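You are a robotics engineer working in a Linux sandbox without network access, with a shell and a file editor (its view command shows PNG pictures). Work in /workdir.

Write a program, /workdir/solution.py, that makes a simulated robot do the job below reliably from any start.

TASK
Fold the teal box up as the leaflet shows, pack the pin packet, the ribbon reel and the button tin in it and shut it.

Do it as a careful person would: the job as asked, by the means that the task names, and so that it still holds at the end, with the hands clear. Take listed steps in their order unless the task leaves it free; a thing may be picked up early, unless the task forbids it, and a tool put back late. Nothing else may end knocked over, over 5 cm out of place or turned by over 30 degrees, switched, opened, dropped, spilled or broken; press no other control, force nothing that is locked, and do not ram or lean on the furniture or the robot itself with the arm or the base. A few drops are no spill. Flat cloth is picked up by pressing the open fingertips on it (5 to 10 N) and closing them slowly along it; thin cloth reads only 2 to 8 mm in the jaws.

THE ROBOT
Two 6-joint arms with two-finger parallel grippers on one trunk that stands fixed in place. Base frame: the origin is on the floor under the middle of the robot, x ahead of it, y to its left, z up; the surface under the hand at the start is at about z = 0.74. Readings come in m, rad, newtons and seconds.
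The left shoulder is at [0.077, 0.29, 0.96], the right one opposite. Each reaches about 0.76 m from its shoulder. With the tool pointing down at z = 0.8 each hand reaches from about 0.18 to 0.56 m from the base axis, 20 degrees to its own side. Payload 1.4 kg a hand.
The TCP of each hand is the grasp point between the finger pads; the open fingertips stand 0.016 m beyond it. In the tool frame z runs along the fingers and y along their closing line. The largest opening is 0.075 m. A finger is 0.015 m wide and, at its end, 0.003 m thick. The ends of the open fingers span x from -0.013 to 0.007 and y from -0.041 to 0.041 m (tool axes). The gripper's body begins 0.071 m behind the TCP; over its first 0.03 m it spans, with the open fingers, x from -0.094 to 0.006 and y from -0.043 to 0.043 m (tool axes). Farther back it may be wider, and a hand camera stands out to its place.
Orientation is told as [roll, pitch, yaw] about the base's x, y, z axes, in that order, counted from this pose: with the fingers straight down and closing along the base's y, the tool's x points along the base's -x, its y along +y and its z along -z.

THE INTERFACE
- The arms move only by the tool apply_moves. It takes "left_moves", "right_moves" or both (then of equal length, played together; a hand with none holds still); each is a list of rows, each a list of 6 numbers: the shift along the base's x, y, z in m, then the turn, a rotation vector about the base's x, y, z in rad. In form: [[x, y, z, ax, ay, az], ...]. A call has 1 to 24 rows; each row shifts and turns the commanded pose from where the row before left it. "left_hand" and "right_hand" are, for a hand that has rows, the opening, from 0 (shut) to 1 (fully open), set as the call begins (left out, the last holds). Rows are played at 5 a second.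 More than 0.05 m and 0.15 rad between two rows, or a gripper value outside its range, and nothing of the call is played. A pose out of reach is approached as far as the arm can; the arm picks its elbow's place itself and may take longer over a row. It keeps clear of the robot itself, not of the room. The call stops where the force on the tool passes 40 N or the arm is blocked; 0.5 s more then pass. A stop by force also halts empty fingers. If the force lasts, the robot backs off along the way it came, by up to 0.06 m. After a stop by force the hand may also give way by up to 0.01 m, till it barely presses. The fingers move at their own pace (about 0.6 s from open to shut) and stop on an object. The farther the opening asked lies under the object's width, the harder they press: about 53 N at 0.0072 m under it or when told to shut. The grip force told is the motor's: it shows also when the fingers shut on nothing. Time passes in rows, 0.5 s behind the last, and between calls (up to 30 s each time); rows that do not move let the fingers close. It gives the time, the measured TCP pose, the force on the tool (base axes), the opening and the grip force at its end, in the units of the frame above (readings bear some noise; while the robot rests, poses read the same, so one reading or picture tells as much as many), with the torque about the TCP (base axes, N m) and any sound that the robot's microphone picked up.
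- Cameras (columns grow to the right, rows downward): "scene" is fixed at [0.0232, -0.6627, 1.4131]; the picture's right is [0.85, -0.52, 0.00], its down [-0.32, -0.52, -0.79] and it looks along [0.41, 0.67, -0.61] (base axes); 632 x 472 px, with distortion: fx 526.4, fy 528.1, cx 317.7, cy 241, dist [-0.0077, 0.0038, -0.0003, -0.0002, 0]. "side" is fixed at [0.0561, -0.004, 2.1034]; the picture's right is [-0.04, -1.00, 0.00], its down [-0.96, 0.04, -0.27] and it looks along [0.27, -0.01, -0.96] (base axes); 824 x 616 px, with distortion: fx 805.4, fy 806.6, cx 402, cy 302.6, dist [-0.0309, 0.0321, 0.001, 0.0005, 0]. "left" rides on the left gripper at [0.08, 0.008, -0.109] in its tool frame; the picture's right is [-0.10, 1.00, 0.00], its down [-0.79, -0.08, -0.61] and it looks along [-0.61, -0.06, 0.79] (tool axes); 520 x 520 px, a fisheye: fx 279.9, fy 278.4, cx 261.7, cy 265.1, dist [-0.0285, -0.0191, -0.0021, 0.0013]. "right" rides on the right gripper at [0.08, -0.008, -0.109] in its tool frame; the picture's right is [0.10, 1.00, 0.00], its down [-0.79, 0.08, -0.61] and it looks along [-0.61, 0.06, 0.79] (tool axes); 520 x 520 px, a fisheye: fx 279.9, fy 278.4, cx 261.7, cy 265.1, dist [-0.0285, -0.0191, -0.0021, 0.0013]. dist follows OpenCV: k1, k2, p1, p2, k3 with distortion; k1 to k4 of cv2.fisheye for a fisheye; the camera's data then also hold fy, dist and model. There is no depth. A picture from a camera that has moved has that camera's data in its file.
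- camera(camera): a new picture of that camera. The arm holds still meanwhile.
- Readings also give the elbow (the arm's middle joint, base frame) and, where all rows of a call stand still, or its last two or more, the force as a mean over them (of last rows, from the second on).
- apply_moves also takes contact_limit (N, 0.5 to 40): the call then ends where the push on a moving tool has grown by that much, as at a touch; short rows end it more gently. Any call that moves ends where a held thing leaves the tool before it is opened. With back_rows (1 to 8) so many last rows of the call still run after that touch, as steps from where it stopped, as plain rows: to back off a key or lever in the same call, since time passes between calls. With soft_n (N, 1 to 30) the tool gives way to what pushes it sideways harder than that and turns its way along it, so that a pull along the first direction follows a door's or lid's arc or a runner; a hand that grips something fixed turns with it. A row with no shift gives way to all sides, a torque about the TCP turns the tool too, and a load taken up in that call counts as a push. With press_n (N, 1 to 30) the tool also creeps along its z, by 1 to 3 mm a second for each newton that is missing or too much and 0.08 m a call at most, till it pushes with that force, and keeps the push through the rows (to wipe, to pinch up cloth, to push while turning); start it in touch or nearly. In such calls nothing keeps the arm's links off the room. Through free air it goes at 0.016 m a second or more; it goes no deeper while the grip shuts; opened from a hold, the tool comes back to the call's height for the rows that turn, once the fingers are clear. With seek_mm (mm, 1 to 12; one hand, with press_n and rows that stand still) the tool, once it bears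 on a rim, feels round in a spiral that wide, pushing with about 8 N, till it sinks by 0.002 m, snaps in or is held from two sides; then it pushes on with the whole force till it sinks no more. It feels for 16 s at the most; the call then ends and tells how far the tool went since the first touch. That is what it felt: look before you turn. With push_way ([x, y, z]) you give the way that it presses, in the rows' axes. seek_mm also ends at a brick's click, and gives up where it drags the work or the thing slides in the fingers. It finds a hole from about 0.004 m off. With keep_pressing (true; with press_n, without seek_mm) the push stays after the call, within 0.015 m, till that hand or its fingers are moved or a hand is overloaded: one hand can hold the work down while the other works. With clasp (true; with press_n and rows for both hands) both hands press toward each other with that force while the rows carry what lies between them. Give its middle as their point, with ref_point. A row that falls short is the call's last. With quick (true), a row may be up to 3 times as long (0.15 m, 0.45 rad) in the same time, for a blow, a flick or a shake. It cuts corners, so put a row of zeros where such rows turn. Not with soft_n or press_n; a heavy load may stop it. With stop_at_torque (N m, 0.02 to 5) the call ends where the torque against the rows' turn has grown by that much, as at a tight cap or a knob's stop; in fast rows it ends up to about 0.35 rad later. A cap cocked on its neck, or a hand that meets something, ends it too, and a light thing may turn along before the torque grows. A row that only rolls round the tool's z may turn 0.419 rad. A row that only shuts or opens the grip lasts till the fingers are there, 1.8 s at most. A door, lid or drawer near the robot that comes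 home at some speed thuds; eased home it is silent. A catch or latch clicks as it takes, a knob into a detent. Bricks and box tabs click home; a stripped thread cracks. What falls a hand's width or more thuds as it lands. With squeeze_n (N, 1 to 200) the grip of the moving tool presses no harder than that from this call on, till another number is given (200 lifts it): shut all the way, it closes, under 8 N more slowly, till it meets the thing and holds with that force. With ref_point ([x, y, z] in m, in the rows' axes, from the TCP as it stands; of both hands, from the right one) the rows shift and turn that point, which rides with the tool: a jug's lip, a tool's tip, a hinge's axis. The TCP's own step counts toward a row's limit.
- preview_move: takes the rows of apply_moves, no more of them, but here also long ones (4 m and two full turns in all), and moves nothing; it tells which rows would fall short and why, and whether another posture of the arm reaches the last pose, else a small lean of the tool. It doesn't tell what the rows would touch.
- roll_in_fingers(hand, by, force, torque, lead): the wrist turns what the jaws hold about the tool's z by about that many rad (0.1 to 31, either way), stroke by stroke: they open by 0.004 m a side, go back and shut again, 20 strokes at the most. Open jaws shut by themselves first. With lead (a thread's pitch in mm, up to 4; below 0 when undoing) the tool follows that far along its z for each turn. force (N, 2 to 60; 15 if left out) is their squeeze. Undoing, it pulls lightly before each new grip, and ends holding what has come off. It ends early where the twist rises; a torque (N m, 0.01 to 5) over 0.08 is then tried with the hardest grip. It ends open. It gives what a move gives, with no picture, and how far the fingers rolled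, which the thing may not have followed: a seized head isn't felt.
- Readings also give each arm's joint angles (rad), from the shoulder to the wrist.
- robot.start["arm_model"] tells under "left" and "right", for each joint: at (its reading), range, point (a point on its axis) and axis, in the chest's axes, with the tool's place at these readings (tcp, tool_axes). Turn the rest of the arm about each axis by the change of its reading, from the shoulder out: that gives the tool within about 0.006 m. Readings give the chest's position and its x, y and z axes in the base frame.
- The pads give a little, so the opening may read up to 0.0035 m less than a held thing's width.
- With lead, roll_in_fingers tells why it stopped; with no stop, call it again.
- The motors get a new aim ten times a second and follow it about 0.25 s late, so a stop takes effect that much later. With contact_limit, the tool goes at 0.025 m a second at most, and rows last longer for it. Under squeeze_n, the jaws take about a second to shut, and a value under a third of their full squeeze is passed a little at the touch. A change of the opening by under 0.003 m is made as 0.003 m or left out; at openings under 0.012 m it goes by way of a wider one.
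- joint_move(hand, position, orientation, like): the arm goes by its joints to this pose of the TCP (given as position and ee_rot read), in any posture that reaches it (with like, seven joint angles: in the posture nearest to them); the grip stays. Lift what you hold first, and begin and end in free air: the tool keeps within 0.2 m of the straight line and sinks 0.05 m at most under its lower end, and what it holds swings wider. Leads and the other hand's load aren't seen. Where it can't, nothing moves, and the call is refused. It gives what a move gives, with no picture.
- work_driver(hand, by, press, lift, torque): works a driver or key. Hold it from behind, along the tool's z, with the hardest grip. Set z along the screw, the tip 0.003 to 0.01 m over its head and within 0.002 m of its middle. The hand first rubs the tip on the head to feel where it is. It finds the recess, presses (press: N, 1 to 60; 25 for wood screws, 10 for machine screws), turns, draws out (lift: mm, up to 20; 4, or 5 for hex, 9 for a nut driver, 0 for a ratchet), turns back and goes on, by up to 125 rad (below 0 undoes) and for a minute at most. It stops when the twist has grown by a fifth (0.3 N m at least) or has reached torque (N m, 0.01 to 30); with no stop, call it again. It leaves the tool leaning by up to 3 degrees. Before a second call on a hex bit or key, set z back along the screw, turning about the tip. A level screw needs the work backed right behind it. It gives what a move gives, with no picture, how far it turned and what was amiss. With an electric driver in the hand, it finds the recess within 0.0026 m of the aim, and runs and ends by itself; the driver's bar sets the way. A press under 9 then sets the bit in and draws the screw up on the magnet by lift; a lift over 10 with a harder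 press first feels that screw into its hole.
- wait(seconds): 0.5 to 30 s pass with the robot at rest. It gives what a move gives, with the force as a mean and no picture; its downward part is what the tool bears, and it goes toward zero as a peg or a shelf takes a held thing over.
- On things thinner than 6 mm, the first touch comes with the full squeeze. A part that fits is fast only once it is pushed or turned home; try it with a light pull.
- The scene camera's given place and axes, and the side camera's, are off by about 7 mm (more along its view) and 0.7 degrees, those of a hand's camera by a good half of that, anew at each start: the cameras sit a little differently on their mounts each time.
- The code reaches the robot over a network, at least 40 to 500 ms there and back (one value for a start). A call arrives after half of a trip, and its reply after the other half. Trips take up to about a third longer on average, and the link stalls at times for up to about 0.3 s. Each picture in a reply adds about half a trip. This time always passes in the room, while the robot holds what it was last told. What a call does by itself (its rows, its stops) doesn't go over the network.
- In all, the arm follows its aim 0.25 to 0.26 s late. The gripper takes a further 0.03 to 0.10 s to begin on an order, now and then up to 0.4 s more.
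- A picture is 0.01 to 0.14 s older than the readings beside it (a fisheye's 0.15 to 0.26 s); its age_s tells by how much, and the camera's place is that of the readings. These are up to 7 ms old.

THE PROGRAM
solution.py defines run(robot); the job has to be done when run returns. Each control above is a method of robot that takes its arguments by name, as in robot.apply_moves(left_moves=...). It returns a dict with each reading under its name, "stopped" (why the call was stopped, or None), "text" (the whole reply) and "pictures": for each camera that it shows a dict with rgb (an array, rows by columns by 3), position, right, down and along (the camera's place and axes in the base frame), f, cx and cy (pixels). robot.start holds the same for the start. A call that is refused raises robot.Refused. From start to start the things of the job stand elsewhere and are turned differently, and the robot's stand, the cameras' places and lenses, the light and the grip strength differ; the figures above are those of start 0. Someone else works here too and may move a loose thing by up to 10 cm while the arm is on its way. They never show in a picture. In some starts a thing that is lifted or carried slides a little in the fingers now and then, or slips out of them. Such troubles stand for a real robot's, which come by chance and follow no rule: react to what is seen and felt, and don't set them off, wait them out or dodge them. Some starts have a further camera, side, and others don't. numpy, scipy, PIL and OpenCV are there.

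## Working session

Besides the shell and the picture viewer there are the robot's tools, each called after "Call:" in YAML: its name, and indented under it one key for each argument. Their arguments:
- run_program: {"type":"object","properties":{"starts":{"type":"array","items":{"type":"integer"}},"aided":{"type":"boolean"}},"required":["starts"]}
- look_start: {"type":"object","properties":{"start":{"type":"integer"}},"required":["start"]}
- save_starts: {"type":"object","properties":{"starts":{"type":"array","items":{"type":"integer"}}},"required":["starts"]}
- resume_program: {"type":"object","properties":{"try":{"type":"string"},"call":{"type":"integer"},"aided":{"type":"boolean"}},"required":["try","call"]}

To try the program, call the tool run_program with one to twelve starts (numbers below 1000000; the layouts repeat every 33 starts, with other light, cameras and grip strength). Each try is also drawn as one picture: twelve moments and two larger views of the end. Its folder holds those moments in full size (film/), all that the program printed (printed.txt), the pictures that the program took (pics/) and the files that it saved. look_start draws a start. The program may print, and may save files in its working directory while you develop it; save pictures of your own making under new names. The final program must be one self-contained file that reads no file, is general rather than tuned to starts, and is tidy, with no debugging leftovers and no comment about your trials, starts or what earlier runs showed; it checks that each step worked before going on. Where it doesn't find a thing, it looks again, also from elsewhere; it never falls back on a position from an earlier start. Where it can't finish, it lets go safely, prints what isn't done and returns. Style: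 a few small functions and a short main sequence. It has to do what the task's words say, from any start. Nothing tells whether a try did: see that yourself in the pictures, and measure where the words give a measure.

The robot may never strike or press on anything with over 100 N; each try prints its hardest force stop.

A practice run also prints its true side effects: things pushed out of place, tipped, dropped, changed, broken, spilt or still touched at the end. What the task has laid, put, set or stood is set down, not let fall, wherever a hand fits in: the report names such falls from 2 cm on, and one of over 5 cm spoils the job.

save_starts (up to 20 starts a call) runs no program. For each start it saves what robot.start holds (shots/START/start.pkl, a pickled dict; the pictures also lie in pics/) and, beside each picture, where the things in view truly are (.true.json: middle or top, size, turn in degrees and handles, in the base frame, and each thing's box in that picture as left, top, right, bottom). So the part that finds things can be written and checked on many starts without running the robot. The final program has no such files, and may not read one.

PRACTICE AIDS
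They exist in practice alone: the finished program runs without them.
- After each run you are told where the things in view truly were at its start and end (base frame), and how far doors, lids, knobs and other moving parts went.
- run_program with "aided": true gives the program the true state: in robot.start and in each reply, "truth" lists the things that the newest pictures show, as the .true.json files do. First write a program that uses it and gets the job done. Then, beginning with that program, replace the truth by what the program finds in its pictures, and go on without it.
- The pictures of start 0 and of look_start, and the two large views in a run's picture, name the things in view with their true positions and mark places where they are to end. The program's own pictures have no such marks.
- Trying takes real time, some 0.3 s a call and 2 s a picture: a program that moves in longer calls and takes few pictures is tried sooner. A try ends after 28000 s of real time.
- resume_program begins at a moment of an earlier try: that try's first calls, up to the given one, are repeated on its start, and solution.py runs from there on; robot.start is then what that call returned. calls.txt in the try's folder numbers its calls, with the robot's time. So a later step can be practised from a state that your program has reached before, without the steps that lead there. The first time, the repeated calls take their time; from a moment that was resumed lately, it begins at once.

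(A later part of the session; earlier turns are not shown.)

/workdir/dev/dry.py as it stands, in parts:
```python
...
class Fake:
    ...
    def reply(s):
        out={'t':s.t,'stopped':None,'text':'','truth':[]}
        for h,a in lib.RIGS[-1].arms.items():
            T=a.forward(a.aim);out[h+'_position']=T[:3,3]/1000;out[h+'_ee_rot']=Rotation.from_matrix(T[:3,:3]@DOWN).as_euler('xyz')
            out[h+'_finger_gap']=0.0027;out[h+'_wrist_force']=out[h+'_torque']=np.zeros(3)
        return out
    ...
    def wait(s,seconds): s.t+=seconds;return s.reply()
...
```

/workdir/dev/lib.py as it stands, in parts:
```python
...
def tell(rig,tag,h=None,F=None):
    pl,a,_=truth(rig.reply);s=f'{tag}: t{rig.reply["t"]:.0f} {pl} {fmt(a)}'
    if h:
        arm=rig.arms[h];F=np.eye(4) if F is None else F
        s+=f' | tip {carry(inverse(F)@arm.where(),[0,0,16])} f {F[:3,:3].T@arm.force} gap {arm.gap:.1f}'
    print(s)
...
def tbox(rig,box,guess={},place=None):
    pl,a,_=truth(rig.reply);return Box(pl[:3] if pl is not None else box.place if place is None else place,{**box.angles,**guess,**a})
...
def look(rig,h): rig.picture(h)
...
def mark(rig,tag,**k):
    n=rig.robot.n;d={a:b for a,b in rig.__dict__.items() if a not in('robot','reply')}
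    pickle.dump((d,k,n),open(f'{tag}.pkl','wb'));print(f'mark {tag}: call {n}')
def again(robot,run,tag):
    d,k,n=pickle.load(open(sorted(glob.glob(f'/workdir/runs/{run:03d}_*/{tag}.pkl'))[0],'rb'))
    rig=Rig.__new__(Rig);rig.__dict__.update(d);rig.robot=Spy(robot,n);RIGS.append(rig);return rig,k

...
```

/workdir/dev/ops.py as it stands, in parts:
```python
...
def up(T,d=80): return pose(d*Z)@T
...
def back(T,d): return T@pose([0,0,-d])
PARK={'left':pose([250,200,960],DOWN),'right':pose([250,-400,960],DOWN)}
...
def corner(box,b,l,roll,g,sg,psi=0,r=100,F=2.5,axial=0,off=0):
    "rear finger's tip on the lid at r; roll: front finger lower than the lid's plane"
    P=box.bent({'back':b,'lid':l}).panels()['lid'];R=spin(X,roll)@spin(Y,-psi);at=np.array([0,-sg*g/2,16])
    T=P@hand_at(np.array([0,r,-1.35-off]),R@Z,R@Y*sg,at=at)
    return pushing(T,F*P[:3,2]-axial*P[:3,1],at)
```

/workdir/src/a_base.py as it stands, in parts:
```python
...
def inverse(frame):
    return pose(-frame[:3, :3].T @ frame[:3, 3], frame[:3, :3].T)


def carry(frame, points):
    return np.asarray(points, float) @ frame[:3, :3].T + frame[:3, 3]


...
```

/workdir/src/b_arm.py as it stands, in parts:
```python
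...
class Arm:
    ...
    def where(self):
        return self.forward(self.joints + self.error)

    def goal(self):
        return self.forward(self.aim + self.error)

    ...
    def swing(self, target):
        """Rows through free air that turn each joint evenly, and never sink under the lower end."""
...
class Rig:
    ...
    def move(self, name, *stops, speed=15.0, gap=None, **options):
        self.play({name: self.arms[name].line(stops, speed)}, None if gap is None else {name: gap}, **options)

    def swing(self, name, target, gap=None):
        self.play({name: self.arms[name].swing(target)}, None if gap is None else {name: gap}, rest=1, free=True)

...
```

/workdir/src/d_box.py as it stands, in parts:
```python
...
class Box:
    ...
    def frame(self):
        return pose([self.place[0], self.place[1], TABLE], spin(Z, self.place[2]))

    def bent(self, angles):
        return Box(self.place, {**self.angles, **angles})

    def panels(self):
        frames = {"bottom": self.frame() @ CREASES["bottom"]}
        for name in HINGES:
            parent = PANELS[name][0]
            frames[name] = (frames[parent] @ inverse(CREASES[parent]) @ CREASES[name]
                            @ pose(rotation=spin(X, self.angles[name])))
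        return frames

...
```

```bash
cd /workdir; head -12 runs/055_start26/printed.txt | cut -c1-200; ls runs/055_start26/pics | grep png; python3 - <<'EOF'
import cv2,glob,numpy as np
fs=sorted(glob.glob('/workdir/runs/055_start26/pics/*side.png'))[3:9]
ims=[cv2.resize(cv2.imread(f)[170:330,400:640],None,fx=2,fy=2,interpolation=cv2.INTER_CUBIC) for f in fs]
cv2.imwrite('/tmp/s.png',np.vstack([np.hstack(ims[:3]),np.hstack(ims[3:])]))
EOF
```

```text
rolled: t761 [ 397. -152.  179.  741.    0.] F90 Rim78 In101 B91 Lid16 Fl65 LS88 LF90 LB90 RS88 RF90 | tip [  0.2  30.6 180.2] f [ 0.7  1.1 -1.1] gap 74.8
      A [  0.3 109.7 -10.1] B [  2.1 176.9  22.6] roll 26
g56: t763 [ 397. -152.  179.  741.    0.] F90 Rim78 In101 B90 Lid18 Fl83 LS88 LF90 LB90 RS88 RW103 | tip [  6.   40.7 152.3] f [-1.4 -0.5  1.7] gap 55.9
      A [  7.3  88.6 -10.6] B [  6.7 139.1  13.3] roll 25
g48: t765 [ 397. -152.  179.  741.    0.] F90 Rim78 In101 B90 Lid18 Fl103 LS88 LF90 LB90 RS88 RW103 | tip [  6.4  42.9 148.1] f [-1.6 -0.8  3.1] gap 48.2
      A [  7.6  87.2 -11.1] B [  7.3 131.1   8.9] roll 25
g41: t767 [ 397. -152.  179.  741.    0.] F90 Rim78 In101 B90 Lid18 Fl115 LS88 LF90 LB90 RS88 RW103 | tip [  6.6  45.5 147.4] f [-1.  -2.   9.1] gap 42.3
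      A [  7.9  88.5 -11.1] B [  7.4 126.9   6.7] roll 25
mark pinched: call 341
alone: t775 [ 397. -152.  179.  741.    0.] Rim78 In101 B90 Lid18 Fl115 LS88 LB90 LW86 RS88 RB90 RW103 | tip [  6.8  45.7 147.4] f [-0.8 -2.  10.6] gap 42.6
      A [  8.   88.4 -11.3] B [  7.7 127.1   6.5] roll 25
l40: t777 [ 397. -153.  179.  741.    0.] F90 Rim78 In101 B91 Lid41 Fl105 LS88 LW86 RS88 RF90 RW103 | tip [  2.5   5.1 125.3] f [ 0.8 -0.5  1.8] gap 41.4
393_side.png
395_side.png
397_side.png
399_side.png
401_side.png
405_side.png
407_side.png
409_side.png
411_side.png
413_side.png
415_side.png
417_side.png
419_side.png
421_side.png
423_side.png
425_side.png
```

View /tmp/s.png

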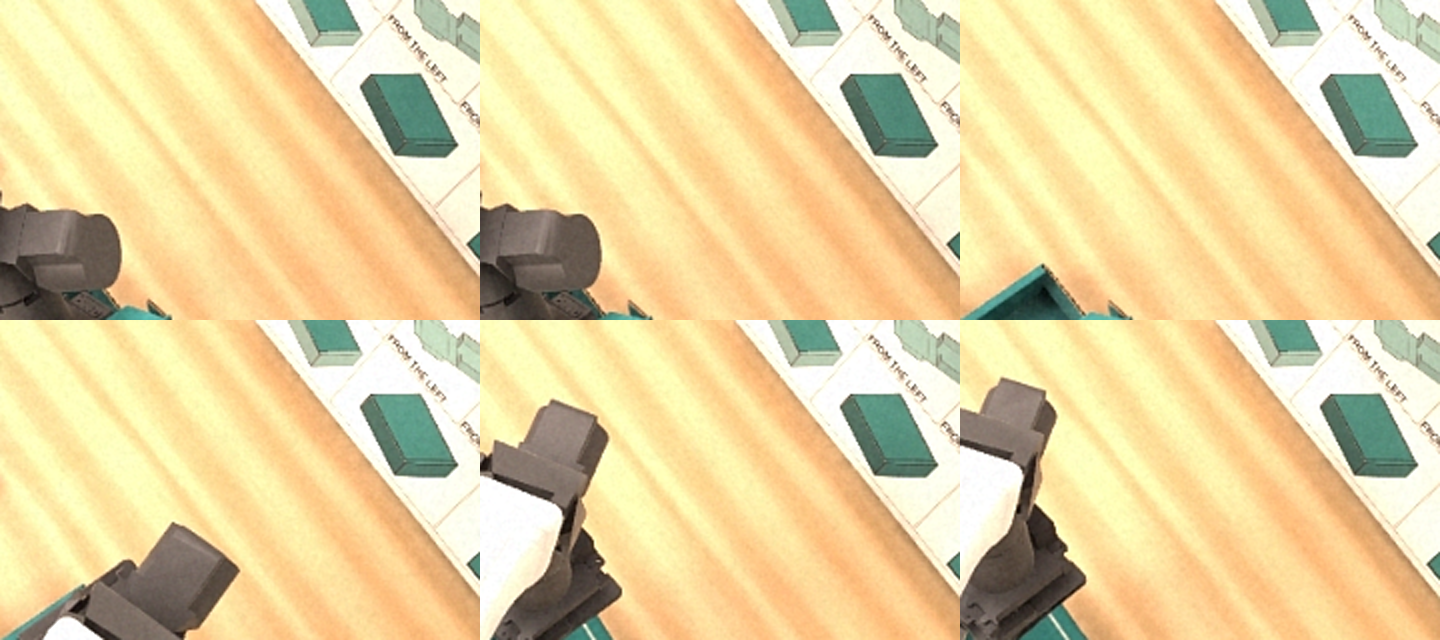

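```bash
cd /workdir; cat > solution.py <<'EOF'
import sys;sys.path.insert(0,'/workdir/dev')
from ops import *
def run(robot):
    rig,k=again(robot,55,'pinched')
    box=k['box'].bent({'back':91});sg=k['sg'];h='right';arm=rig.arms[h];L=rig.arms['left'];B=box.frame()
    K=lambda b,l,roll,g=75,**k:corner(box,b,l,roll,g,sg,**k)
    def say(t):
        look(rig,'side');tell(rig,t,h,B);b=tbox(rig,box);m=inverse(b.panels()['lid'])@arm.where()
        print('      A',carry(m,[0,-sg*arm.gap/2,16]),'B',carry(m,[0,sg*arm.gap/2,16]),'roll',round(np.degrees(np.arcsin(m[2,1]*sg))),rig.reply.get('right_grasp_force'))
    O=dict(off=9,r=92)
    rig.move(h,K(91,15,36,41,psi=20,F=3,axial=9,**O),speed=8);say('rolled')
    rig.move(h,K(91,15,36,39,psi=20,F=4.5,axial=9,**O),gap=36,rest=1,squeeze_n=200);say('g36');g=39
    rig.move(h,K(91,15,36,g,psi=20,F=4.5,axial=4,**O));say('less')
    rig.move('left',L.goal(),up(back(L.goal(),70),10));rig.swing('left',PARK['left']);say('alone')
    for l in (40,65,74,82):
        rig.move(h,K(90,l,36,g,psi=20*(82-l)/69,F=4.5,axial=4*(82-l)/69,**O),speed=14);say(f'l{l}')
    mark(rig,'low',box=box,sg=sg)
    rig.move(h,K(90,82,30,47,F=5,**O),gap=47);say('o47')
    rig.move(h,K(90,84,14,57,F=6,**O),gap=57);say('o57')
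    rig.move(h,K(90,87,0,60,F=7,**O),gap=60);say('o60')
    rig.move(h,K(90,90,-6,60,F=8,**O),K(90,90,-6,60,F=18,**O),speed=8,rest=3);say('home');mark(rig,'home',box=box,sg=sg)
    rig.move(h,K(90,90,-6,60,F=0,**O),up(K(90,90,-6,60,F=0,**O)[0],140));say('end');rig.robot.wait(seconds=15);say('later')
EOF
python3 dev/dry.py 26 2>&1 | grep -av '^ *File\|\^\^\|level\|open \|free\| A ' | tail -4
```

```text
o60: t24 room 0.58 arms 216 table 126
home: t26 room 0.70 arms 236 table 120
end: t30 room 0.21 arms 199 table 120
later: t30 room 9.00 arms 999 table 999
```

Call:
resume_program:
  try: "055_start26"
  call: 341
  aided: true

```text
start 26: the program ran to its end; ended at 819 s after 29 calls; force stops 0; side effects: none; picture: runs/056_start26/film.png
truly, at the start (base frame, m): teal box middle [0.429, -0.182, 0.741], turned -87.0 degrees; pin packet middle [0.438, 0.128, 0.756], turned -87.0 degrees; teal box inside top [0.431, -0.182, 0.743], turned -87.0 degrees; ribbon reel middle [0.363, 0.122, 0.756], turned 90.0 degrees; button tin middle [0.287, 0.131, 0.756], turned -98.0 degrees; teal box left front ear middle [0.323, -0.085, 0.741], turned to -0.0 degrees (shut 90.0, open 0.0); goods tray middle [0.363, 0.127, 0.745], turned -90.0 degrees; teal box wall top middle [0.306, -0.189, 0.741], turned to -0.0 degrees (shut 90.0, open 0.0); teal box front wall middle [0.331, -0.188, 0.741], turned to -0.0 degrees (shut 90.0, open 0.0); teal box inner wall middle [0.282, -0.191, 0.741], turned to 0.0 degrees (shut 90.0, open 0.0); teal box left side middle [0.423, -0.079, 0.741], turned to 0.0 degrees (shut 90.0, open 0.0); teal box right front ear middle [0.335, -0.291, 0.741], turned to -0.0 degrees (shut 90.0, open 0.0); teal box right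 side middle [0.435, -0.285, 0.741], turned to 0.0 degrees (shut 90.0, open 0.0); teal box left back ear middle [0.521, -0.074, 0.741], turned to 0.0 degrees (shut 90.0, open 0.0); teal box back wall middle [0.527, -0.177, 0.741], turned to -0.0 degrees (shut 90.0, open 0.0); teal box right back ear middle [0.533, -0.28, 0.741], turned to 0.0 degrees (shut 90.0, open 0.0)
truly, at the end (base frame, m): teal box middle [0.397, -0.126, 0.741], turned -179.0 degrees; pin packet middle [0.438, 0.128, 0.756], turned -87.0 degrees; teal box inside top [0.397, -0.128, 0.743], turned -179.0 degrees; ribbon reel middle [0.363, 0.122, 0.756], turned 90.0 degrees; button tin middle [0.287, 0.131, 0.756], turned -98.0 degrees; teal box wall top middle [0.395, -0.052, 0.785], turned to 78.1 degrees (shut 90.0, open 0.0); teal box lid middle [0.397, -0.133, 0.783], turned to 94.0 degrees (shut 90.0, open 0.0); teal box lid flap middle [0.395, -0.061, 0.764], turned to 85.6 degrees (shut 90.0, open 0.0); teal box inner wall middle [0.395, -0.056, 0.765], turned to 100.7 degrees (shut 90.0, open 0.0); teal box front wall middle [0.395, -0.049, 0.763], turned to 89.5 degrees (shut 90.0, open 0.0); teal box right lid wing middle [0.324, -0.132, 0.767], turned to 102.8 degrees (shut 90.0, open 0.0); teal box right side middle [0.315, -0.128, 0.763], turned to 89.6 degrees (shut 90.0, open 0.0); teal box left lid wing middle [0.475, -0.129, 0.767], turned to 87.5 degrees (shut 90.0, open 0.0); teal box left side middle [0.479, -0.124, 0.763], turned to 89.6 degrees (shut 90.0, open 0.0); teal box back wall middle [0.399, -0.204, 0.763], turned to 87.2 degrees (shut 90.0, open 0.0); teal box right back ear middle [0.341, -0.201, 0.763], turned to 89.3 degrees (shut 90.0, open 0.0)
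truly, parts that move: teal box left front ear turns from 90 (shut) to 0 (open) degrees: -0 at the start, -0 to -0 on the way, -0 at the end; teal box wall top turns from 90 (shut) to 0 (open) degrees: -0 at the start, -0 to 78.2 on the way, 78.1 at the end; teal box front wall turns from 90 (shut) to 0 (open) degrees: -0 at the start, -0 to 89.5 on the way, 89.5 at the end; teal box inner wall turns from 90 (shut) to 0 (open) degrees: 0 at the start, 0 to 100.7 on the way, 100.7 at the end; teal box left side turns from 90 (shut) to 0 (open) degrees: 0 at the start, 0 to 89.6 on the way, 89.6 at the end; teal box right front ear turns from 90 (shut) to 0 (open) degrees: -0 at the start, -0 to 89.9 on the way, 89.5 at the end; teal box right side turns from 90 (shut) to 0 (open) degrees: 0 at the start, 0 to 89.6 on the way, 89.6 at the end; teal box left back ear turns from 90 (shut) to 0 (open) degrees: 0 at the start, 0 to 0 on the way, 0 at the end
 [0.7 1.4 8.3] gap 37.2
      A [ 9.2 89.  -9.7] B [  8.6 118.5  13. ] roll 38 7.7
alone: t780 [ 397. -149.  179.  741.    0.] F90 Rim78 In101 B91 Lid15 Fl130 LS88 LW86 RS88 RF90 RB90 RW103 | tip [  7.7  45.1 144.7] f [1.3 1.3 4.8] gap 37.0
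      A [ 9.  89.7 -9.8] B [  8.5 118.9  12.9] roll 38 7.1
l40: t783 [ 401. -133.  180.  741.    0.] F90 Rim78 In101 B91 Lid36 Fl130 LW86 RS88 RF90 RB90 RW103 | tip [  0.7  -2.2 125.3] f [1.7 1.3 3.5] gap 36.7
      A [  5.5  86.5 -10.9] B [  5.8 115.3  11.8] roll 38 5.6
l65: t785 [ 401. -133.  179.  741.    0.] F90 Rim78 In101 B90 Lid63 Fl129 LW86 RS88 RF90 RB90 RW103 | tip [ -4.4 -30.5  86.4] f [1.4 1.4 3.4] gap 37.0
      A [-0.1 83.1 -9. ] B [  0.7 112.9  13. ] roll 36 7.6
l74: t787 [ 401. -134.  179.  741.    0.] F90 Rim78 In101 B90 Lid72 Fl129 LS88 LW86 RS88 RF90 RB90 RW103 | tip [ -5.9 -35.7  71.1] f [2.5 1.1 2.9] gap 37.0
      A [-1.4 83.6 -7.8] B [ -1.1 113.5  14.1] roll 36 7.6
l82: t789 [ 402. -135.  178.  741.    0.] F90 Rim78 In101 B90 Lid81 Fl128 LS88 LW87 RS88 RF90 RB90 RW103 | tip [ -8.6 -38.5  56.2] f [1.3 0.5 3.8] gap 37.1
      A [-2.8 84.5 -6.9] B [ -2.1 114.6  14.8] roll 36 7.1
mark low: call 358
o47: t790 [ 396. -139.  178.  741.    0.] F90 Rim78 In101 B88 Lid85 Fl106 LS88 LW87 RS88 RF90 RB89 RW103 | tip [ -2.1 -37.3  52.3] f [-2.5 -1.3  2.9] gap 47.2
      A [-2.1 83.  -6.2] B [ -1.6 124.4  16.5] roll 29 1.1
o57: t792 [ 396. -130. -179.  741.    0.] F90 Rim78 In101 B87 Lid88 Fl90 LS88 LW87 RS88 RF90 RB89 RW103 | tip [  2.1 -41.7  51.3] f [-2.1  0.3  1.6] gap 57.2
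      A [ 1.9 72.2 -4.7] B [  0.  127.9   8. ] roll 13 0.1
o60: t794 [ 397. -126. -179.  741.    0.] F90 Rim78 In101 B87 Lid90 Fl89 LS89 LW87 RS89 RF90 RB89 RW103 | tip [  3.1 -44.9  53.4] f [-1.  -1.8  1.9] gap 60.0
      A [ 3.9 69.4 -3.4] B [  2.1 129.3  -2.9] roll 0 0.0
home: t798 [ 397. -126. -179.  741.    0.] F90 Rim78 In101 B88 Lid94 Fl86 LS90 LW88 RS90 RF90 RW103 | tip [  4.3 -45.6  46. ] f [-1.8 -1.6 10.1] gap 60.0
      A [ 4.7 68.6 -1.5] B [  3.5 127.9 -10.9] roll -9 0.0
mark home: call 366
end: t802 [ 397. -126. -179.  741.    0.] F90 Rim78 In101 B87 Lid94 Fl86 LS90 LW88 RS90 RF90 RW103 | tip [ -1.6 -48.1 200.5] f [ 1.9 -0.3 -0.1] gap 60.0
      A [  -1.2   68.8 -153.9] B [  -2.4  128.2 -162.4] roll -8 0.0
later: t802 [ 397. -126. -179.  741.    0.] F90 Rim78 In101 B87 Lid94 Fl86 LS90 LW88 RS90 RF90 RW103 | tip [ -1.6 -48.1 200.5] f [ 1.9 -0.3 -0.1] gap 60.0
      A [  -1.2   68.8 -153.9] B [  -2.4  128.2 -162.4] roll -8 0.0
```

```bash
cd /workdir; head -18 runs/056_start26/printed.txt | cut -c1-200 | sed 's/F90 Rim78 In101//; s/LS8.*RW103//'
```

```text
rolled: t769 [ 397. -152.  179.  741.    0.]  B89 Lid19 Fl121  | tip [  7.5  44.3 143.6] f [-0.2 -0.3  2.4] gap 41.5
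      A [  9.   87.7 -11. ] B [  8.  121.8  12.6] roll 35 1.1
g36: t770 [ 397. -152.  179.  741.    0.]  B91 Lid16 Fl130  | tip [  7.8  48.3 143.2] f [-0.1  0.4 10.8] gap 37.1
      A [  9.2  88.2 -11.2] B [  8.4 117.5  11.5] roll 38 8.4
less: t772 [ 397. -152.  179.  741.    0.]  B91 Lid16 Fl130  | tip [  7.9  46.6 143.6] f [0.7 1.4 8.3] gap 37.2
      A [ 9.2 89.  -9.7] B [  8.6 118.5  13. ] roll 38 7.7
alone: t780 [ 397. -149.  179.  741.    0.]  B91 Lid15 Fl130  | tip [  7.7  45.1 144.7] f [1.3 1.3 4.8] gap 37.0
      A [ 9.  89.7 -9.8] B [  8.5 118.9  12.9] roll 38 7.1
l40: t783 [ 401. -133.  180.  741.    0.]  B91 Lid36 Fl130 LW86 RS88 RF90 RB90 RW103 | tip [  0.7  -2.2 125.3] f [1.7 1.3 3.5] gap 36.7
      A [  5.5  86.5 -10.9] B [  5.8 115.3  11.8] roll 38 5.6
l65: t785 [ 401. -133.  179.  741.    0.]  B90 Lid63 Fl129 LW86 RS88 RF90 RB90 RW103 | tip [ -4.4 -30.5  86.4] f [1.4 1.4 3.4] gap 37.0
      A [-0.1 83.1 -9. ] B [  0.7 112.9  13. ] roll 36 7.6
l74: t787 [ 401. -134.  179.  741.    0.]  B90 Lid72 Fl129  | tip [ -5.9 -35.7  71.1] f [2.5 1.1 2.9] gap 37.0
      A [-1.4 83.6 -7.8] B [ -1.1 113.5  14.1] roll 36 7.6
l82: t789 [ 402. -135.  178.  741.    0.]  B90 Lid81 Fl128  | tip [ -8.6 -38.5  56.2] f [1.3 0.5 3.8] gap 37.1
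      A [-2.8 84.5 -6.9] B [ -2.1 114.6  14.8] roll 36 7.1
mark low: call 358
o47: t790 [ 396. -139.  178.  741.    0.]  B88 Lid85 Fl106  | tip [ -2.1 -37.3  52.3] f [-2.5 -1.3  2.9] gap 47.2
```

```bash
cd /workdir; for r in 028 033 040; do echo "== $r"; cat runs/${r}_start26/solution.py | tail -n +3; cat runs/${r}_start26/printed.txt | cut -c1-190 | sed 's/ 741\.    0\.//' | grep -v '^\[' | tail -42; done
```

```text
== 028
def run(robot):
    rig,k=again(robot,25,'pinch')
    box=k['box'];h='right';arm=rig.arms[h];L=rig.arms['left'];B=box.frame();n='right side';ax=-B[:3,1]
    G=lambda b,phi,f=0:pushing(pivot(box,'left side',b)@grip(box,n,phi,37,22,1),-f*B[:3,:3]@spin(Y,-b)@X)
    def seg(*w):
        w=np.array(w,float);return [G(*p) for a,b in zip(w,w[1:]) for p in np.linspace(a,b,5)[1:]]
    rig.move('left',pushing(hold2(B,[-94,0,3],-X,38),-15*Z+5*B[:3,0],(6,0,16)));rig.move('left',pushing(hold2(B,[-94,0,3],-X,38),-15*Z,(6,0,16)));tell(rig,'L','left',B)
    rig.move(h,*seg((3,33,0),(30,20,3),(80,12,5)),speed=22,rest=1);tell(rig,'top',h,B)
    rig.move(h,*seg((80,12,5),(42,20,1)),speed=22,rest=1)
    leave(rig)
    rig.move(h,*seg((42,20,1),(0,50,0)),speed=22,rest=1);tell(rig,'flat',h,B)
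    arc=lambda a,b,m:[pushing(G(0,p)[0],-4*Z,torque=m*ax) for p in np.linspace(a,b,7)]
    rig.move(h,*arc(50,138,300),speed=22,rest=1);tell(rig,'over',h,B)
    rig.robot.wait(seconds=30)
    rig.move(h,*arc(136,84,30),speed=22,rest=1)
    shut(rig,h,30);rig.move(h,back(arm.goal(),70));tell(rig,'free');box=tbox(rig,box,{'right side':80,'left side':38});mark(rig,'right',box=box)
    n='left side';B=box.frame();ax=B[:3,1];sg=-1
    P=lambda phi,d=25:grip(box,n,phi,-40,d,sg)
    a=box.angles[n];a0=next(p for p in range(int(a),95,2) if arm.solve(P(p))[1]>0.1 and arm.solve(up(P(p),50))[1]>0.05);print('a0',a0)
    T=pose(carry(P(a,24),TIP)-carry(P(a0),TIP))@P(a0)
    rig.swing(h,up(T,50),gap=50);rig.move(h,T,speed=12);shut(rig,h);tell(rig,'shut',h,B)
    arc=lambda a,b,m:[pushing(P(p),-4*Z,torque=m*ax) for p in np.linspace(a,b,7)]
    rig.move(h,*arc(a0,138,300),speed=22,rest=1);tell(rig,'over',h,B)
    rig.robot.wait(seconds=30)
    rig.move(h,*arc(136,84,30),speed=22,rest=1);shut(rig,h,30);rig.move(h,back(arm.goal(),70));tell(rig,'free');box=tbox(rig,box,{n:82});mark(rig,'sides',box=box)
    goal=(372,-350,-16)
    carry_box(rig,box,goal,'right side',-30);tell(rig,'carried');box=tbox(rig,box,place=goal)
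    press_on(rig,box,(-10,278),46);tell(rig,'held');box=tbox(rig,box);mark(rig,'held',box=box)
    for n,w in (('right front ear',0),('left front ear',15),('right back ear',0),('left back ear',0)): box=fold_ear(rig,box,n,wait=w)
    mark(rig,'ears',box=box)
L: t47 [ 429. -182.  -87.  746.    4.] LS3 RS29 | tip [-100.8   -5.5    2. ] f [-4.8 -1.6 22.7] gap 74.7
top: t51 [ 425. -127.  -89.  831.   71.] B22 LS54 LW6 RS26 | tip [-30.8 -36.1 185. ] f [ 6.4 -0.5  5. ] gap 2.6
flat: t63 [ 425. -180.  -86.  744.    1.] B6 LS27 RS47 | tip [ 91.5 -38.4  20.5] f [-0.7 -2.4  2.1] gap 2.6
over: t67 [ 425. -176.  -85. ] B4 LS27 RS137 RF-2 RB-5 | tip [ 66.4 -35.6  17. ] f [ 1.2 -1.5  4.4] gap 2.5
free: t105 [ 424. -180.  -86. ] B3 LS26 RS82
mark right: call 33
a0 60
shut: t111 [ 425. -182.  -85. ] B3 LS54 RS82 | tip [-92.6 -42.5  29.7] f [-1.5  0.6  8.9] gap 2.3
over: t114 [ 427. -178.  -86. ] B2 LS138 LF-3 LB-4 RS82 | tip [-60.2 -41.7  23.5] f [ 3.1 -2.4  7.3] gap 2.0
free: t152 [ 429. -174.  -85. ] B3 LS83 RS82
mark sides: call 41
carried: t164 [ 370. -345.  -15. ] B3 LS83 RS82
held: t171 [ 370. -345.  -15.  745.    3.] B3 LS83 RS82
mark held: call 49
right front ear to 150 gap 2.1: t185 [ 361. -345.  -17.  746.    0.] Lid2 Fl2 LS83 RS82 RF143
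 free: t191 [ 362. -345.  -16.  744.    2.] Fl2 LS83 RS82 RF77
left front ear to 150 gap 2.1: t208 [ 363. -347.  -16.  747.    2.] Fl2 LS83 LF152 RF77
 free: t230 [ 363. -347.  -16.  742.    0.] Fl2 LS82 LF89 RS82 RF77
right back ear to 150 gap 2.1: t246 [ 363. -347.  -16.  742.    0.] Fl2 LS82 RS88 RF77 RB151
 free: t252 [ 363. -347.  -16.  742.    0.] Fl2 LS82 LF89 RS82 RF77 RB81
left back ear to 150 gap 2.1: t269 [ 363. -347.  -16.  742.    1.] B-2 Lid2 LS86 LF89 LB150 RS82 RB81
 free: t275 [ 363. -347.  -16.  742.    0.] LS83 LF89 LB80 RS82 RF77 RB81
mark ears: call 82
== 033
def run(robot):
    rig,k=again(robot,29,'held')
    box=k['box'];h='right';arm=rig.arms[h];L=rig.arms['left'];B=box.frame()
    def G(f,r,i,Fa,Fn,M,s):
        b=box.bent({'front':f,'rim':r});P=b.panels()['front']
        return pushing(grip(b,'inner',i,37*s,23,s),-Fa*P[:3,1]+Fn*P[:3,2],torque=M*P[:3,0])
    s=scoop2(rig,box,'inner',lambda s:G(27,3,3,0,0,0,s)[0],deg=50)
    def seg(*w):
        w=np.array(w,float);return [G(*p,s) for a,b in zip(w,w[1:]) for p in np.linspace(a,b,5)[1:]]
    rig.move(h,*seg((27,3,3,2,1,0),(40,0,0,5,3,0)),speed=15,rest=1);tell(rig,'f40',h,B)
    rig.move(h,*seg((40,0,0,5,3,0),(90,0,0,4,3,0)),speed=22,rest=1);tell(rig,'front',h,B);mark(rig,'up',box=box,s=s)
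    w=[(90,0,0,4,3,0),(91,6,4,3,4,100),(92,13,9,2,4.5,170),(91,25,7,2,4,150),(90,40,6,2,2,120),(89,52,6,2,1,120)]
    for a,b in zip(w,w[1:]):
        rig.move(h,*seg(a,b),speed=15,rest=1);tell(rig,f'{b}',h,B)
    mark(rig,'bent',box=box,s=s);rig.robot.wait(seconds=8)
    rig.move(h,*seg(w[-1],(55,33,0,0,0,0)),speed=22,rest=1);shut(rig,h,30);rig.move(h,back(arm.goal(),50));tell(rig,'free',h,B)
    look(rig,h);box=tbox(rig,box,{'front':50});mark(rig,'front',box=box)
calib right 53 [-16.2 -15.5   7.5 -27.   -8.6   4.9] [ 1.3 -4.8  2. ]
 push: t321 [ 387. -323.  -34.  742.    0.] LF89 LB79 RF77
 over: t325 [ 389. -323.  -33.  746.    3.] F3 Rim2 B3 LF89 LB79 RF77
 under: t332 [ 389. -323.  -33.  748.    4.] F2 Rim2 B3 LS83 LF89 RF77
scooped s1: t335 [ 389. -323.  -33.  748.    5.] F7 Rim10 In10 B3 LS83 LF89 RF77 | tip [ -32.5 -138.1   38.8] f [-1.4  2.   1.1] gap 2.2
f40: t337 [ 388. -323.  -33.  749.    5.] F15 Rim10 In9 B5 LS83 LF89 RF77 | tip [ -33.  -131.8   49.9] f [ 0.8 -7.1  0.3] gap 2.1
front: t340 [ 388. -322.  -34.  742.    0.] F91 In-2 LS83 LF94 RS78 RF92 | tip [-31.3 -73.1  73.3] f [ 0.8 -3.6  3.8] gap 2.2
mark up: call 110
(91, 6, 4, 3, 4, 100): t341 [ 387. -322.  -34.  742.    0.] F92 Rim5 In2 LS82 LF103 RS78 RF97 | tip [-31.1 -67.6  73.4] f [ 0.7 -4.9  2. ] gap 2.2
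(92, 13, 9, 2, 4.5, 170): t343 [ 386. -322.  -34.  742.    0.] F93 Rim11 In8 LS82 LF118 RS78 RF105 | tip [-31.7 -61.6  73.3] f [ 0.9 -4.4  2.2] gap 2.2
(91, 25, 7, 2, 4, 150): t345 [ 386. -322.  -34.  742.    0.] F94 Rim15 In12 LS80 LF119 LB79 RF107 | tip [-31.3 -58.   72.4] f [ 1.8 -3.7  2.9] gap 2.2
(90, 40, 6, 2, 2, 120): t347 [ 386. -322.  -34.  742.    0.] F94 Rim26 In13 LS80 LF115 LB79 RF108 | tip [-31.1 -54.3  71.6] f [ 2.  -2.4  4.4] gap 2.2
(89, 52, 6, 2, 1, 120): t349 [ 386. -322.  -34.  742.    0.] F92 Rim39 In13 LS80 LF103 LB79 RF100 | tip [-29.6 -50.5  68.6] f [ 2.3 -0.6  4.1] gap 2.2
mark bent: call 115
free: t364 [ 386. -325.  -34.  742.    0.] F53 Rim21 LS80 LF91 RF78 | tip [ -31.1 -103.2  117.8] f [ 0.   1.2 -0.7] gap 30.2
mark front: call 120
== 040
def run(robot):
    rig,k=again(robot,38,'rolled')
    box=k['box'];h='right';arm=rig.arms[h];L=rig.arms['left'];B=box.frame();print(box.place,fmt(box.angles))
    rig.move(h,up(pose(-60*B[:3,1])@arm.goal(),20))
    rig.move('left',L.goal());shut(rig,'left',50);rig.move('left',up(L.goal(),70));press_on(rig,box,(-15,215),46);tell(rig,'held','left',B)
    box=tbox(rig,box);B=box.frame();mark(rig,'held',box=box)
    def Rr(*a): return roller(B,*a,x=-20,s=1)
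    w=[[Rr((-92,78),15,(.1,0)),Rr((-80,66),15,(1,-1)),Rr((-60,60),5,(2,-4)),Rr((-44,50),0,(0,-4))],[Rr((-47,38),-4,(-2,-4)),Rr((-52,30),-4,(-5,-3))],
       [Rr((-68.5,26),-4,(-10,0))],[Rr((-68.5,19),-4,(-10,-3))],[Rr((-68.5,13),-4,(-10,-8))],[Rr((-68.5,10),-4,(-10,-14))]]
    rig.swing(h,up(w[0][0][0],30),gap=65)
    for i,st in enumerate(w):
        rig.move(h,*st,speed=10,rest=1);B2=tbox(rig,box).frame();tell(rig,f'sweep{i}',h,B2);print('   P',carry(inverse(B2)@arm.where(),[0,33.8,16]),'Q',carry(inverse(B2)@arm.where(),[0,-33.8,16]))
        if i in(1,2): mark(rig,f'sw{i}',box=box)
    look(rig,h);mark(rig,'down',box=box)
    rig.move(h,Rr((-55,24),-4,(-.1,0)),Rr((-30,30),-4,(-.1,0)),Rr((-30,70),-4,(-.1,0)));tell(rig,'free',h,B);look(rig,h);mark(rig,'rolled',box=tbox(rig,box))
held: t420 [ 361. -328.  -48.  742.    0.] F52 Rim38 In59 LF89 RS82 RF81 | tip [-17.8 217.3   0.7] f [-2.4 -1.2 11.7] gap 75.0
mark held: call 157
sweep0: t427 [ 361. -328.  -48. ] F75 Rim47 In75 LS88 LF88 RS88 RF88 | tip [  0.8 -61.3  60.8] f [-1.6 -1.   5.5] gap 64.8
   P [-29.2 -56.6  46. ] Q [ 30.8 -66.   75.7]
sweep1: t429 [ 361. -328.  -48. ] F80 Rim38 In95 LS89 LF89 RS89 RF89 | tip [  0.1 -62.   55.6] f [-8.6  9.2 22.3] gap 64.7
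   P [-30.  -59.5  40.5] Q [ 30.3 -64.5  70.7]
mark sw1: call 160
sweep2: t430 [ 361. -341.  -46.  742.    0.] F82 Rim37 In98 LS90 LF89 RS90 RF89 | tip [ -2.4 -65.1  56. ] f [-6.8  9.9 17.7] gap 64.7
   P [-31.8 -61.6  39.6] Q [ 26.9 -68.6  72.3]
mark sw2: call 161
sweep3: t431 [ 359. -344.  -46.  742.    0.] F90 Rim67 In113 LS89 LF90 RS89 RF90 | tip [ -6.7 -70.3  33.9] f [-1.7  8.3  7.2] gap 65.1
   P [-36.3 -66.9  18. ] Q [ 23.  -73.7  49.9]
sweep4: t433 [ 359. -345.  -46.  742.    0.] F90 Rim80 In100 LS89 LF90 RS89 RF90 | tip [ -7.5 -69.7  32. ] f [-5.   8.8 16.2] gap 65.1
   P [-37.  -66.5  15.9] Q [ 22.1 -72.9  48.1]
sweep5: t434 [ 359. -345.  -46.  742.    0.] F90 Rim81 In100 LS89 LF90 RS89 RF90 | tip [ -7.2 -69.4  30.7] f [-6.9 11.  22.3] gap 65.2
   P [-36.5 -66.2  14.2] Q [ 22.1 -72.6  47.1]
mark down: call 165
free: t438 [ 359. -345.  -46.  742.    0.] F89 Rim80 In99 LS89 LF90 RS89 RF90 | tip [ 14.6 -30.7  87.5] f [-0.6 -0.2 -0.3] gap 64.9
mark rolled: call 167
```

```bash
cd /workdir; for r in 034 035 036 037 038 039; do echo "== $r"; cat runs/${r}_start26/solution.py | tail -n +4 | cut -c1-260; cat runs/${r}_start26/printed.txt | cut -c1-170 | sed 's/ 74[12]\.    0\.//' | grep -v '^\[\|^mark\|^calib' | tail -12; done 2>&1 | cut -c1-260
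```

```text
== 034
    rig,k=again(robot,31,'sweep')
    box=k['box'];sg=k['sg'];h='right';arm=rig.arms[h];L=rig.arms['left'];B=box.frame()
    gap=40;a=box.angles['front'];c0=(-76.6,1.35);c1=(-76.6,44.5)
    def S(c,r,th,lam,F): p,nv=polar(c,r,th);return sweeper(B,*(p-2.7*nv),lam,gap,sg,F*nv if np.isscalar(F) else F)
    w=[[S(c0,78,a-25,0,0)]+[S(c0,78,t,0,2.5) for t in np.linspace(a,90,4)],
        [S(c1,37,112,4,(6.5,-1.5))],[S(c1,37,125,6,(5.5,-3))],[S(c1,37,137,8,(3.5,-5))],[S(c1,36,150,10,(1,-6))],[S(c1,35,165,12,(-1.5,-7))],[S(c1,34,180,12,(-2.5,-7))],
        [sweeper(B,-44,36,12,gap,sg,(-3,-7))],[sweeper(B,-44,27,8,gap,sg,(-3,-6))],[sweeper(B,-44,18,5,gap,sg,(-3,-4))]]
    for i,st in enumerate(w):
        rig.move(h,*st,speed=10,rest=1,gap=gap);tell(rig,f'sweep{i}',h,B);print('   finger',carry(inverse(B)@arm.where(),[0,21.3*sg,16])[1:],'want',carry(inverse(B)@arm.goal(),[0,21.3*sg,16])[1:])
        if i in(4,6): mark(rig,f'sw{i}',box=box,sg=sg)
    look(rig,h);mark(rig,'down',box=box,sg=sg)
    T=B@hand_at(np.array([0,-73.2,16]),-Z,Y*sg)
    rig.move(h,pushing(T,-4*Z),gap=0,speed=6,rest=4);tell(rig,'shut',h,B)
    shut(rig,h,40);rig.move(h,up(T,90));tell(rig,'free',h,B);look(rig,h);mark(rig,'rolled',box=tbox(rig,box))
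sweep5: t361 [ 388. -324.  -33. ] F104 Rim5 In2 LS69 LF145 RS70 RF146 | tip [ -3.2 -85.4  47.1] f [ 0.6 -3.2  9.4] gap 40.0
   finger [-64.3  50. ] want [-43.5  56.2]
sweep6: t362 [ 388. -324.  -33. ] F106 Rim5 In2 LS68 LF149 RS68 RF148 | tip [ -3.3 -83.9  46.3] f [ 1.  -4.1 16. ] gap 40.0
   finger [-62.8  49.2] want [-42.6  47.2]
sweep7: t363 [ 388. -324.  -33. ] F109 Rim5 LS65 LF153 RS65 RF152 | tip [ -3.1 -82.7  44.3] f [ 0.5 -3.9 21.8] gap 40.1
   finger [-61.7  47.7] want [-44.  36.]
sweep8: t365 [ 388. -324.  -33. ] F112 Rim8 LS60 LF155 RS60 RF155 | tip [ -2.7 -79.5  44.1] f [-2.3 -5.6 24.6] gap 40.1
   finger [-58.4  46.5] want [-44.  27.]
sweep9: t366 [ 388. -324.  -33. ] F119 Rim10 LS53 LF160 RS52 RF161 | tip [ -2.4 -74.5  42.5] f [-1.9 -4.  26.5] gap 40.0
   finger [-53.2  44.2] want [-44.  18.]
shut: t369 [ 388. -324.  -33. ] F127 Rim7 LS40 LF157 RS40 RF157 | tip [ -1.8 -50.6  41.3] f [-0.7  0.7 21. ] gap 0.0
free: t372 [ 389. -323.  -33.  763.   13.] F93 Rim2 Lid6 LS60 LF96 RS60 RF96 | tip [ -1.1 -77.7 103.3] f [-0.6  0.2 -1.8] gap 39.9
== 035
    rig,k=again(robot,31,'sweep')
    box=k['box'];sg=k['sg'];h='right';arm=rig.arms[h];L=rig.arms['left'];B=box.frame()
    box=box.bent({'right side':77});print(L.error)
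    rig.move('left',up(L.goal(),60));hold_ear(rig,box);tell(rig,'held','left',B);look(rig,'left');mark(rig,'held',box=box,sg=sg)
    gap=40;a=box.angles['front'];c0=(-76.6,1.35);c1=(-76.6,44.5)
    def S(c,r,th,lam,F): p,nv=polar(c,r,th);return sweeper(B,*(p-2.7*nv),lam,gap,sg,F*nv if np.isscalar(F) else F)
    w=[[S(c0,78,a-25,0,0)]+[S(c0,78,t,0,2.5) for t in np.linspace(a,90,4)],
        [S(c1,37,112,4,(7,-1.5))],[S(c1,37,125,6,(6.5,-3))],[S(c1,37,137,8,(5,-4))],[S(c1,36,150,10,(3,-5))],[S(c1,35,165,12,(1,-6))],[S(c1,34,180,12,(-1,-7))],
        [sweeper(B,-44,36,12,gap,sg,(-3,-7))],[sweeper(B,-44,27,8,gap,sg,(-3,-6))],[sweeper(B,-44,18,5,gap,sg,(-3,-4))]]
    for i,st in enumerate(w):
        rig.move(h,*st,speed=10,rest=1,gap=gap);tell(rig,f'sweep{i}',h,B);print('   finger',carry(inverse(B)@arm.where(),[0,21.3*sg,16])[1:],'want',carry(inverse(B)@arm.goal(),[0,21.3*sg,16])[1:])
        if i in(4,6): mark(rig,f'sw{i}',box=box,sg=sg)
    look(rig,h);mark(rig,'down',box=box,sg=sg)
    T=B@hand_at(np.array([0,-73.2,16]),-Z,Y*sg)
    rig.move(h,pushing(T,-4*Z),gap=0,speed=6,rest=4);tell(rig,'shut',h,B)
    shut(rig,h,40);rig.move(h,up(T,90));tell(rig,'free',h,B);look(rig,h);mark(rig,'rolled',box=tbox(rig,box))
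sweep5: t376 [ 401. -309.  -26. ] F92 Rim41 In12 LS84 LF113 LB105 RS78 RF100 RB80 | tip [ 16.9 -59.1  55. ] f [ 2.4 -0.2  9.9] gap 40.1
   finger [-38.4  60. ] want [-43.5  56.2]
sweep6: t377 [ 401. -309.  -26. ] F91 Rim68 In12 LS84 LF100 LB105 RS84 RF103 RB80 | tip [ 15.4 -56.   45. ] f [ 2.1  0.6 11. ] gap 40.5
   finger [-35.3  50.2] want [-42.6  47.2]
sweep7: t378 [ 401. -309.  -26. ] F91 Rim67 In23 LS85 LF100 LB105 RS85 RF102 RB80 | tip [ 15.6 -57.8  42.4] f [ 1.7  1.4 15.7] gap 40.7
   finger [-37.2  47.7] want [-44.  36.]
sweep8: t380 [ 400. -309.  -26. ] F91 Rim67 In26 LS85 LF100 LB105 RS85 RF102 RB80 | tip [ 15.7 -56.7  42.4] f [-1.3 -1.3 19.5] gap 40.5
   finger [-35.8  46.7] want [-44.  27.]
sweep9: t381 [ 400. -309.  -26. ] F91 Rim64 In38 LS85 LF99 LB105 RS86 RF101 RB80 | tip [ 15.8 -57.1  41.6] f [-0.5 -2.  23.6] gap 40.4
   finger [-36.1  44.9] want [-44.  18.]
shut: t384 [ 400. -309.  -26. ] F90 Rim68 In107 LS88 LF90 LB104 RS88 RF90 RB80 | tip [ 16.9 -55.2  36.2] f [-0.1  1.8 18.3] gap 9.9
free: t388 [ 392. -313.  -31. ] F52 Rim38 In57 LS88 LF89 LB100 RF81 RB80 | tip [ -0.6 -71.3 103.1] f [ 0.2  1.1 -0.1] gap 39.9
== 036
    rig,k=again(robot,35,'sw6')
    box=k['box'];sg=k['sg'];h='right';arm=rig.arms[h];L=rig.arms['left'];box.place=np.array([401,-309,-26.]);B=box.frame()
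    def T(y,z,lam=0,f=-6): r=spin(X,lam);return pushing(B@hand_at(np.array([0,y,z]),r@-Z,r@Y*sg),f*Z)
    rig.move(h,T(-70,36,0,-8),speed=8,gap=40,rest=1);tell(rig,'ready',h,B);mark(rig,'ready',box=box,sg=sg)
    rig.move(h,T(-73,30,0,-6),speed=3,gap=0,squeeze_n=15,rest=6);tell(rig,'shut',h,B)
    for z in (24,18,12,8):
        rig.move(h,T(-73,z,0,-8),speed=4,rest=1);tell(rig,f'z{z}',h,B)
    mark(rig,'slid',box=box,sg=sg)
    rig.move(h,T(-73,25,0,0)[0],gap=40,speed=8,rest=3);tell(rig,'open',h,B);rig.move(h,up(arm.goal(),90));tell(rig,'free',h,B);look(rig,h);mark(rig,'rolled',box=tbox(rig,box))
ready: t379 [ 401. -309.  -26. ] F91 Rim67 In25 LS85 LF100 LB105 RS85 RF102 RB80 | tip [  7.  -76.   48.5] f [-0.9 -2.9 17.1] gap 39.9
shut: t382 [ 401. -309.  -26. ] F90 Rim63 In78 LS86 LF92 LB105 RS86 RF92 RB80 | tip [  7.1 -71.1  38.4] f [ 2.2 -0.5 14.6] gap 16.9
z24: t384 [ 400. -309.  -26. ] F90 Rim66 In100 LS87 LF91 LB105 RS87 RF90 RB80 | tip [  7.1 -74.3  34.1] f [ 0.4 -1.3 16.6] gap 12.5
z18: t385 [ 400. -309.  -26. ] F90 Rim70 In109 LS88 LF90 LB105 RS88 RF90 RB80 | tip [  7.  -75.4  29.5] f [-1.7  0.4 19. ] gap 9.1
z12: t387 [ 400. -309.  -26. ] F90 Rim70 In109 LS88 LF90 LB104 RS88 RF90 RB80 | tip [  6.9 -75.4  29.3] f [-1.4  0.4 23.8] gap 9.1
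z8: t388 [ 400. -309.  -26. ] F90 Rim70 In109 LS88 LF90 LB104 RS88 RF90 RB80 | tip [  7.  -75.7  28.7] f [-1.6  0.2 25.9] gap 9.1
open: t390 [ 393. -314.  -30.  744.    2.] F83 Rim45 In89 LS90 LF89 LB100 RS88 RF89 RB80 | tip [ -6.4 -72.9  20.9] f [-0.5  1.7 -3.2] gap 40.0
free: t393 [ 401. -341.  -26.  788.   21.] F74 Rim33 In85 B12 LS92 LF89 LB102 LW2 RS86 RF87 RB80 | tip [  6.1 -80.8  94.4] f [  1.1  -1.  -10.6] gap 41.8
== 037
    rig,k=again(robot,35,'rolled')
    box=k['box'];h='right';arm=rig.arms[h];L=rig.arms['left'];B=box.frame();print(box.place,fmt(box.angles))
    rig.move('left',pushing(up(L.goal(),-3),-16*Z),speed=8,rest=1);tell(rig,'held','left',B)
    w=[[roller(B,(-92,78),15,(.1,0)),roller(B,(-80,66),15,(1,-1)),roller(B,(-60,60),5,(2,-4)),roller(B,(-44,48),0,(0,-6))]]+roll_path(B,45)[4:]
    rig.swing(h,up(w[0][0][0],30),gap=65)
    for i,st in enumerate(w):
        rig.move(h,*st,speed=10,rest=1);tell(rig,f'sweep{i}',h,B);print('   P',carry(inverse(B)@arm.where(),[0,-33.8,16]),'want',carry(inverse(B)@arm.goal(),[0,-33.8,16])[1:],'Q',carry(inverse(B)@arm.where(),[0,33.8,16]))
        if i in(0,3): mark(rig,f'sw{i}',box=box)
    look(rig,h);mark(rig,'down',box=box)
    rig.move(h,roller(B,(-55,24),-4,(-.1,0)),roller(B,(-30,30),-4,(-.1,0)),roller(B,(-30,70),-4,(-.1,0)));tell(rig,'free',h,B);look(rig,h);mark(rig,'rolled',box=tbox(rig,box))
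Traceback (most recent call last):
  File "solution.py", line 6, in run
    rig.move('left',pushing(up(L.goal(),-3),-16*Z),speed=8,rest=1);tell(rig,'held','left',B)
    ~~~~~~~~^^^^^^^^^^^^^^^^^^^^^^^^^^^^^^^^^^^^^^^^^^^^^^^^^^^^^^
  File "lib", line 237, in move
  File "lib", line 231, in play
lib.Trouble: a move was stopped: stopped in row 5 (left hand): the arm was blocked; the commanded pose is now the measured one
== 038
    rig,k=again(robot,35,'rolled')
    box=k['box'];h='right';arm=rig.arms[h];L=rig.arms['left'];B=box.frame();print(box.place,fmt(box.angles))
    rig.move('left',pushing(up(L.goal(),-1),-12*Z),speed=8,rest=1);tell(rig,'held','left',B)
    w=[[roller(B,(-92,78),15,(.1,0)),roller(B,(-80,66),15,(1,-1)),roller(B,(-60,60),5,(2,-4)),roller(B,(-44,48),0,(0,-6))]]+roll_path(B,45)[4:]
    rig.swing(h,up(w[0][0][0],30),gap=65)
    for i,st in enumerate(w):
        rig.move(h,*st,speed=10,rest=1);tell(rig,f'sweep{i}',h,B);print('   P',carry(inverse(B)@arm.where(),[0,-33.8,16]),'want',carry(inverse(B)@arm.goal(),[0,-33.8,16])[1:],'Q',carry(inverse(B)@arm.where(),[0,33.8,16]))
        if i in(0,3): mark(rig,f'sw{i}',box=box)
    look(rig,h);mark(rig,'down',box=box)
    rig.move(h,roller(B,(-55,24),-4,(-.1,0)),roller(B,(-30,30),-4,(-.1,0)),roller(B,(-30,70),-4,(-.1,0)));tell(rig,'free',h,B);look(rig,h);mark(rig,'rolled',box=tbox(rig,box))
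   P [ 45.1 -52.1  43.9] want [-48.9  48. ] Q [-13.4 -62.3  76.2]
sweep1: t399 [ 392. -313.  -31. ] F87 Rim56 In91 LS88 LF89 LB100 RS87 RF89 RB80 | tip [ 10.8 -48.5  39.5] f [-1.5  1.   1.3] gap 64.8
   P [ 39.8 -44.3  22.7] want [-41.1  35.6] Q [-18.1 -52.7  56.4]
sweep2: t400 [ 380. -317.  -37. ] F88 Rim59 In100 LS88 LF90 LB93 RS87 RF89 RB80 | tip [ 13.  -70.5  35. ] f [-0.3  3.1  0.8] gap 64.8
   P [ 42.1 -67.3  18.1] want [-46.1  27.6] Q [-16.1 -73.8  51.8]
sweep3: t402 [ 361. -327.  -48. ] F89 Rim59 In101 LS87 LF89 LB83 RS87 RF89 RB80 | tip [   2.5 -104.4   48.9] f [0.3 5.5 1.5] gap 64.7
   P [  30.8 -102.7   30.5] want [-62.6  23.6] Q [ -25.8 -106.    67.3]
sweep4: t403 [ 360. -328.  -48. ] F89 Rim60 In101 LS87 LF89 LB83 RS87 RF89 RB80 | tip [   2.  -105.3   47.6] f [-0.4  7.  12.3] gap 64.2
   P [  30.3 -103.6   29.1] want [-62.6  13.6] Q [ -26.2 -106.9   66. ]
sweep5: t405 [ 360. -328.  -48. ] F89 Rim60 In103 LS87 LF89 LB83 RS87 RF89 RB80 | tip [   2.3 -105.2   45.3] f [-0.5  8.7 19.9] gap 63.7
   P [  30.6 -103.5   26.8] want [-62.6   9.6] Q [ -26.  -106.9   63.7]
free: t408 [ 361. -328.  -48. ] F52 Rim38 In59 LS87 LB82 RS82 RF81 RB80 | tip [ 25.6 -25.1  74.1] f [ 0.  -1.  -0.4] gap 64.9
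== 039
    rig,k=again(robot,38,'rolled')
    box=k['box'];h='right';arm=rig.arms[h];L=rig.arms['left'];B=box.frame();print(box.place,fmt(box.angles))
    rig.move(h,up(pose(-60*B[:3,1])@arm.goal(),20))
    rig.move('left',L.goal());shut(rig,'left',50);rig.move('left',up(L.goal(),70));press_on(rig,box,(-15,215),46);tell(rig,'held','left',B)
    box=tbox(rig,box);B=box.frame();mark(rig,'held',box=box)
    def Rr(*a): return roller(B,*a,x=-20,s=1)
    w=[[Rr((-92,78),15,(.1,0)),Rr((-80,66),15,(1,-1)),Rr((-60,60),5,(2,-4)),Rr((-44,50),0,(0,-4))],[Rr((-47,38),-4,(-2,-4)),Rr((-52,30),-4,(-5,-3))],
       [Rr((-68.5,26),-4,(-10,0))],[Rr((-68.5,19),-4,(-10,-3))],[Rr((-68.5,13),-4,(-10,-8))],[Rr((-68.5,10),-4,(-10,-14))]]
    rig.swing(h,up(w[0][0][0],30),gap=65)
    for i,st in enumerate(w):
        rig.move(h,*st,speed=10,rest=1);B2=tbox(rig,box).frame();tell(rig,f'sweep{i}',h,B2);print('   P',carry(inverse(B2)@arm.where(),[0,33.8,16]),'Q',carry(inverse(B2)@arm.where(),[0,-33.8,16]))
        if i in(1,2): mark(rig,f'sw{i}',box=box)
    look(rig,h);mark(rig,'down',box=box)
    rig.move(h,Rr((-55,24),-4,(-.1,0)),Rr((-30,30),-4,(-.1,0)),Rr((-30,70),-4,(-.1,0)));tell(rig,'free',h,B);look(rig,h);mark(rig,'rolled',box=tbox(rig,box))
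  File "<frozen runpy>", line 88, in _run_code
  File "solution.py", line 7, in run
    rig.move('left',L.goal());shut(rig,'left',50);rig.move('left',up(L.goal(),70));press_on(rig,box,(-15,215),46);tell(rig,'held','left',B)
                                                                                   ~~~~~~~~^^^^^^^^^^^^^^^^^^^^^^
  File "/workdir/dev/ops.py", line 75, in press_on
    rig.swing(h,up(T,70),gap=75);rig.move(h,T,pushing(T,-F*Z,(6,0,16)),speed=12)
                                 ~~~~~~~~^^^^^^^^^^^^^^^^^^^^^^^^^^^^^^^^^^^^^^^
  File "lib", line 237, in move
  File "lib", line 231, in play
lib.Trouble: a move was stopped: stopped in row 10 (left hand): the arm was blocked (hand on something outside); the commanded pose is now the measured one
```

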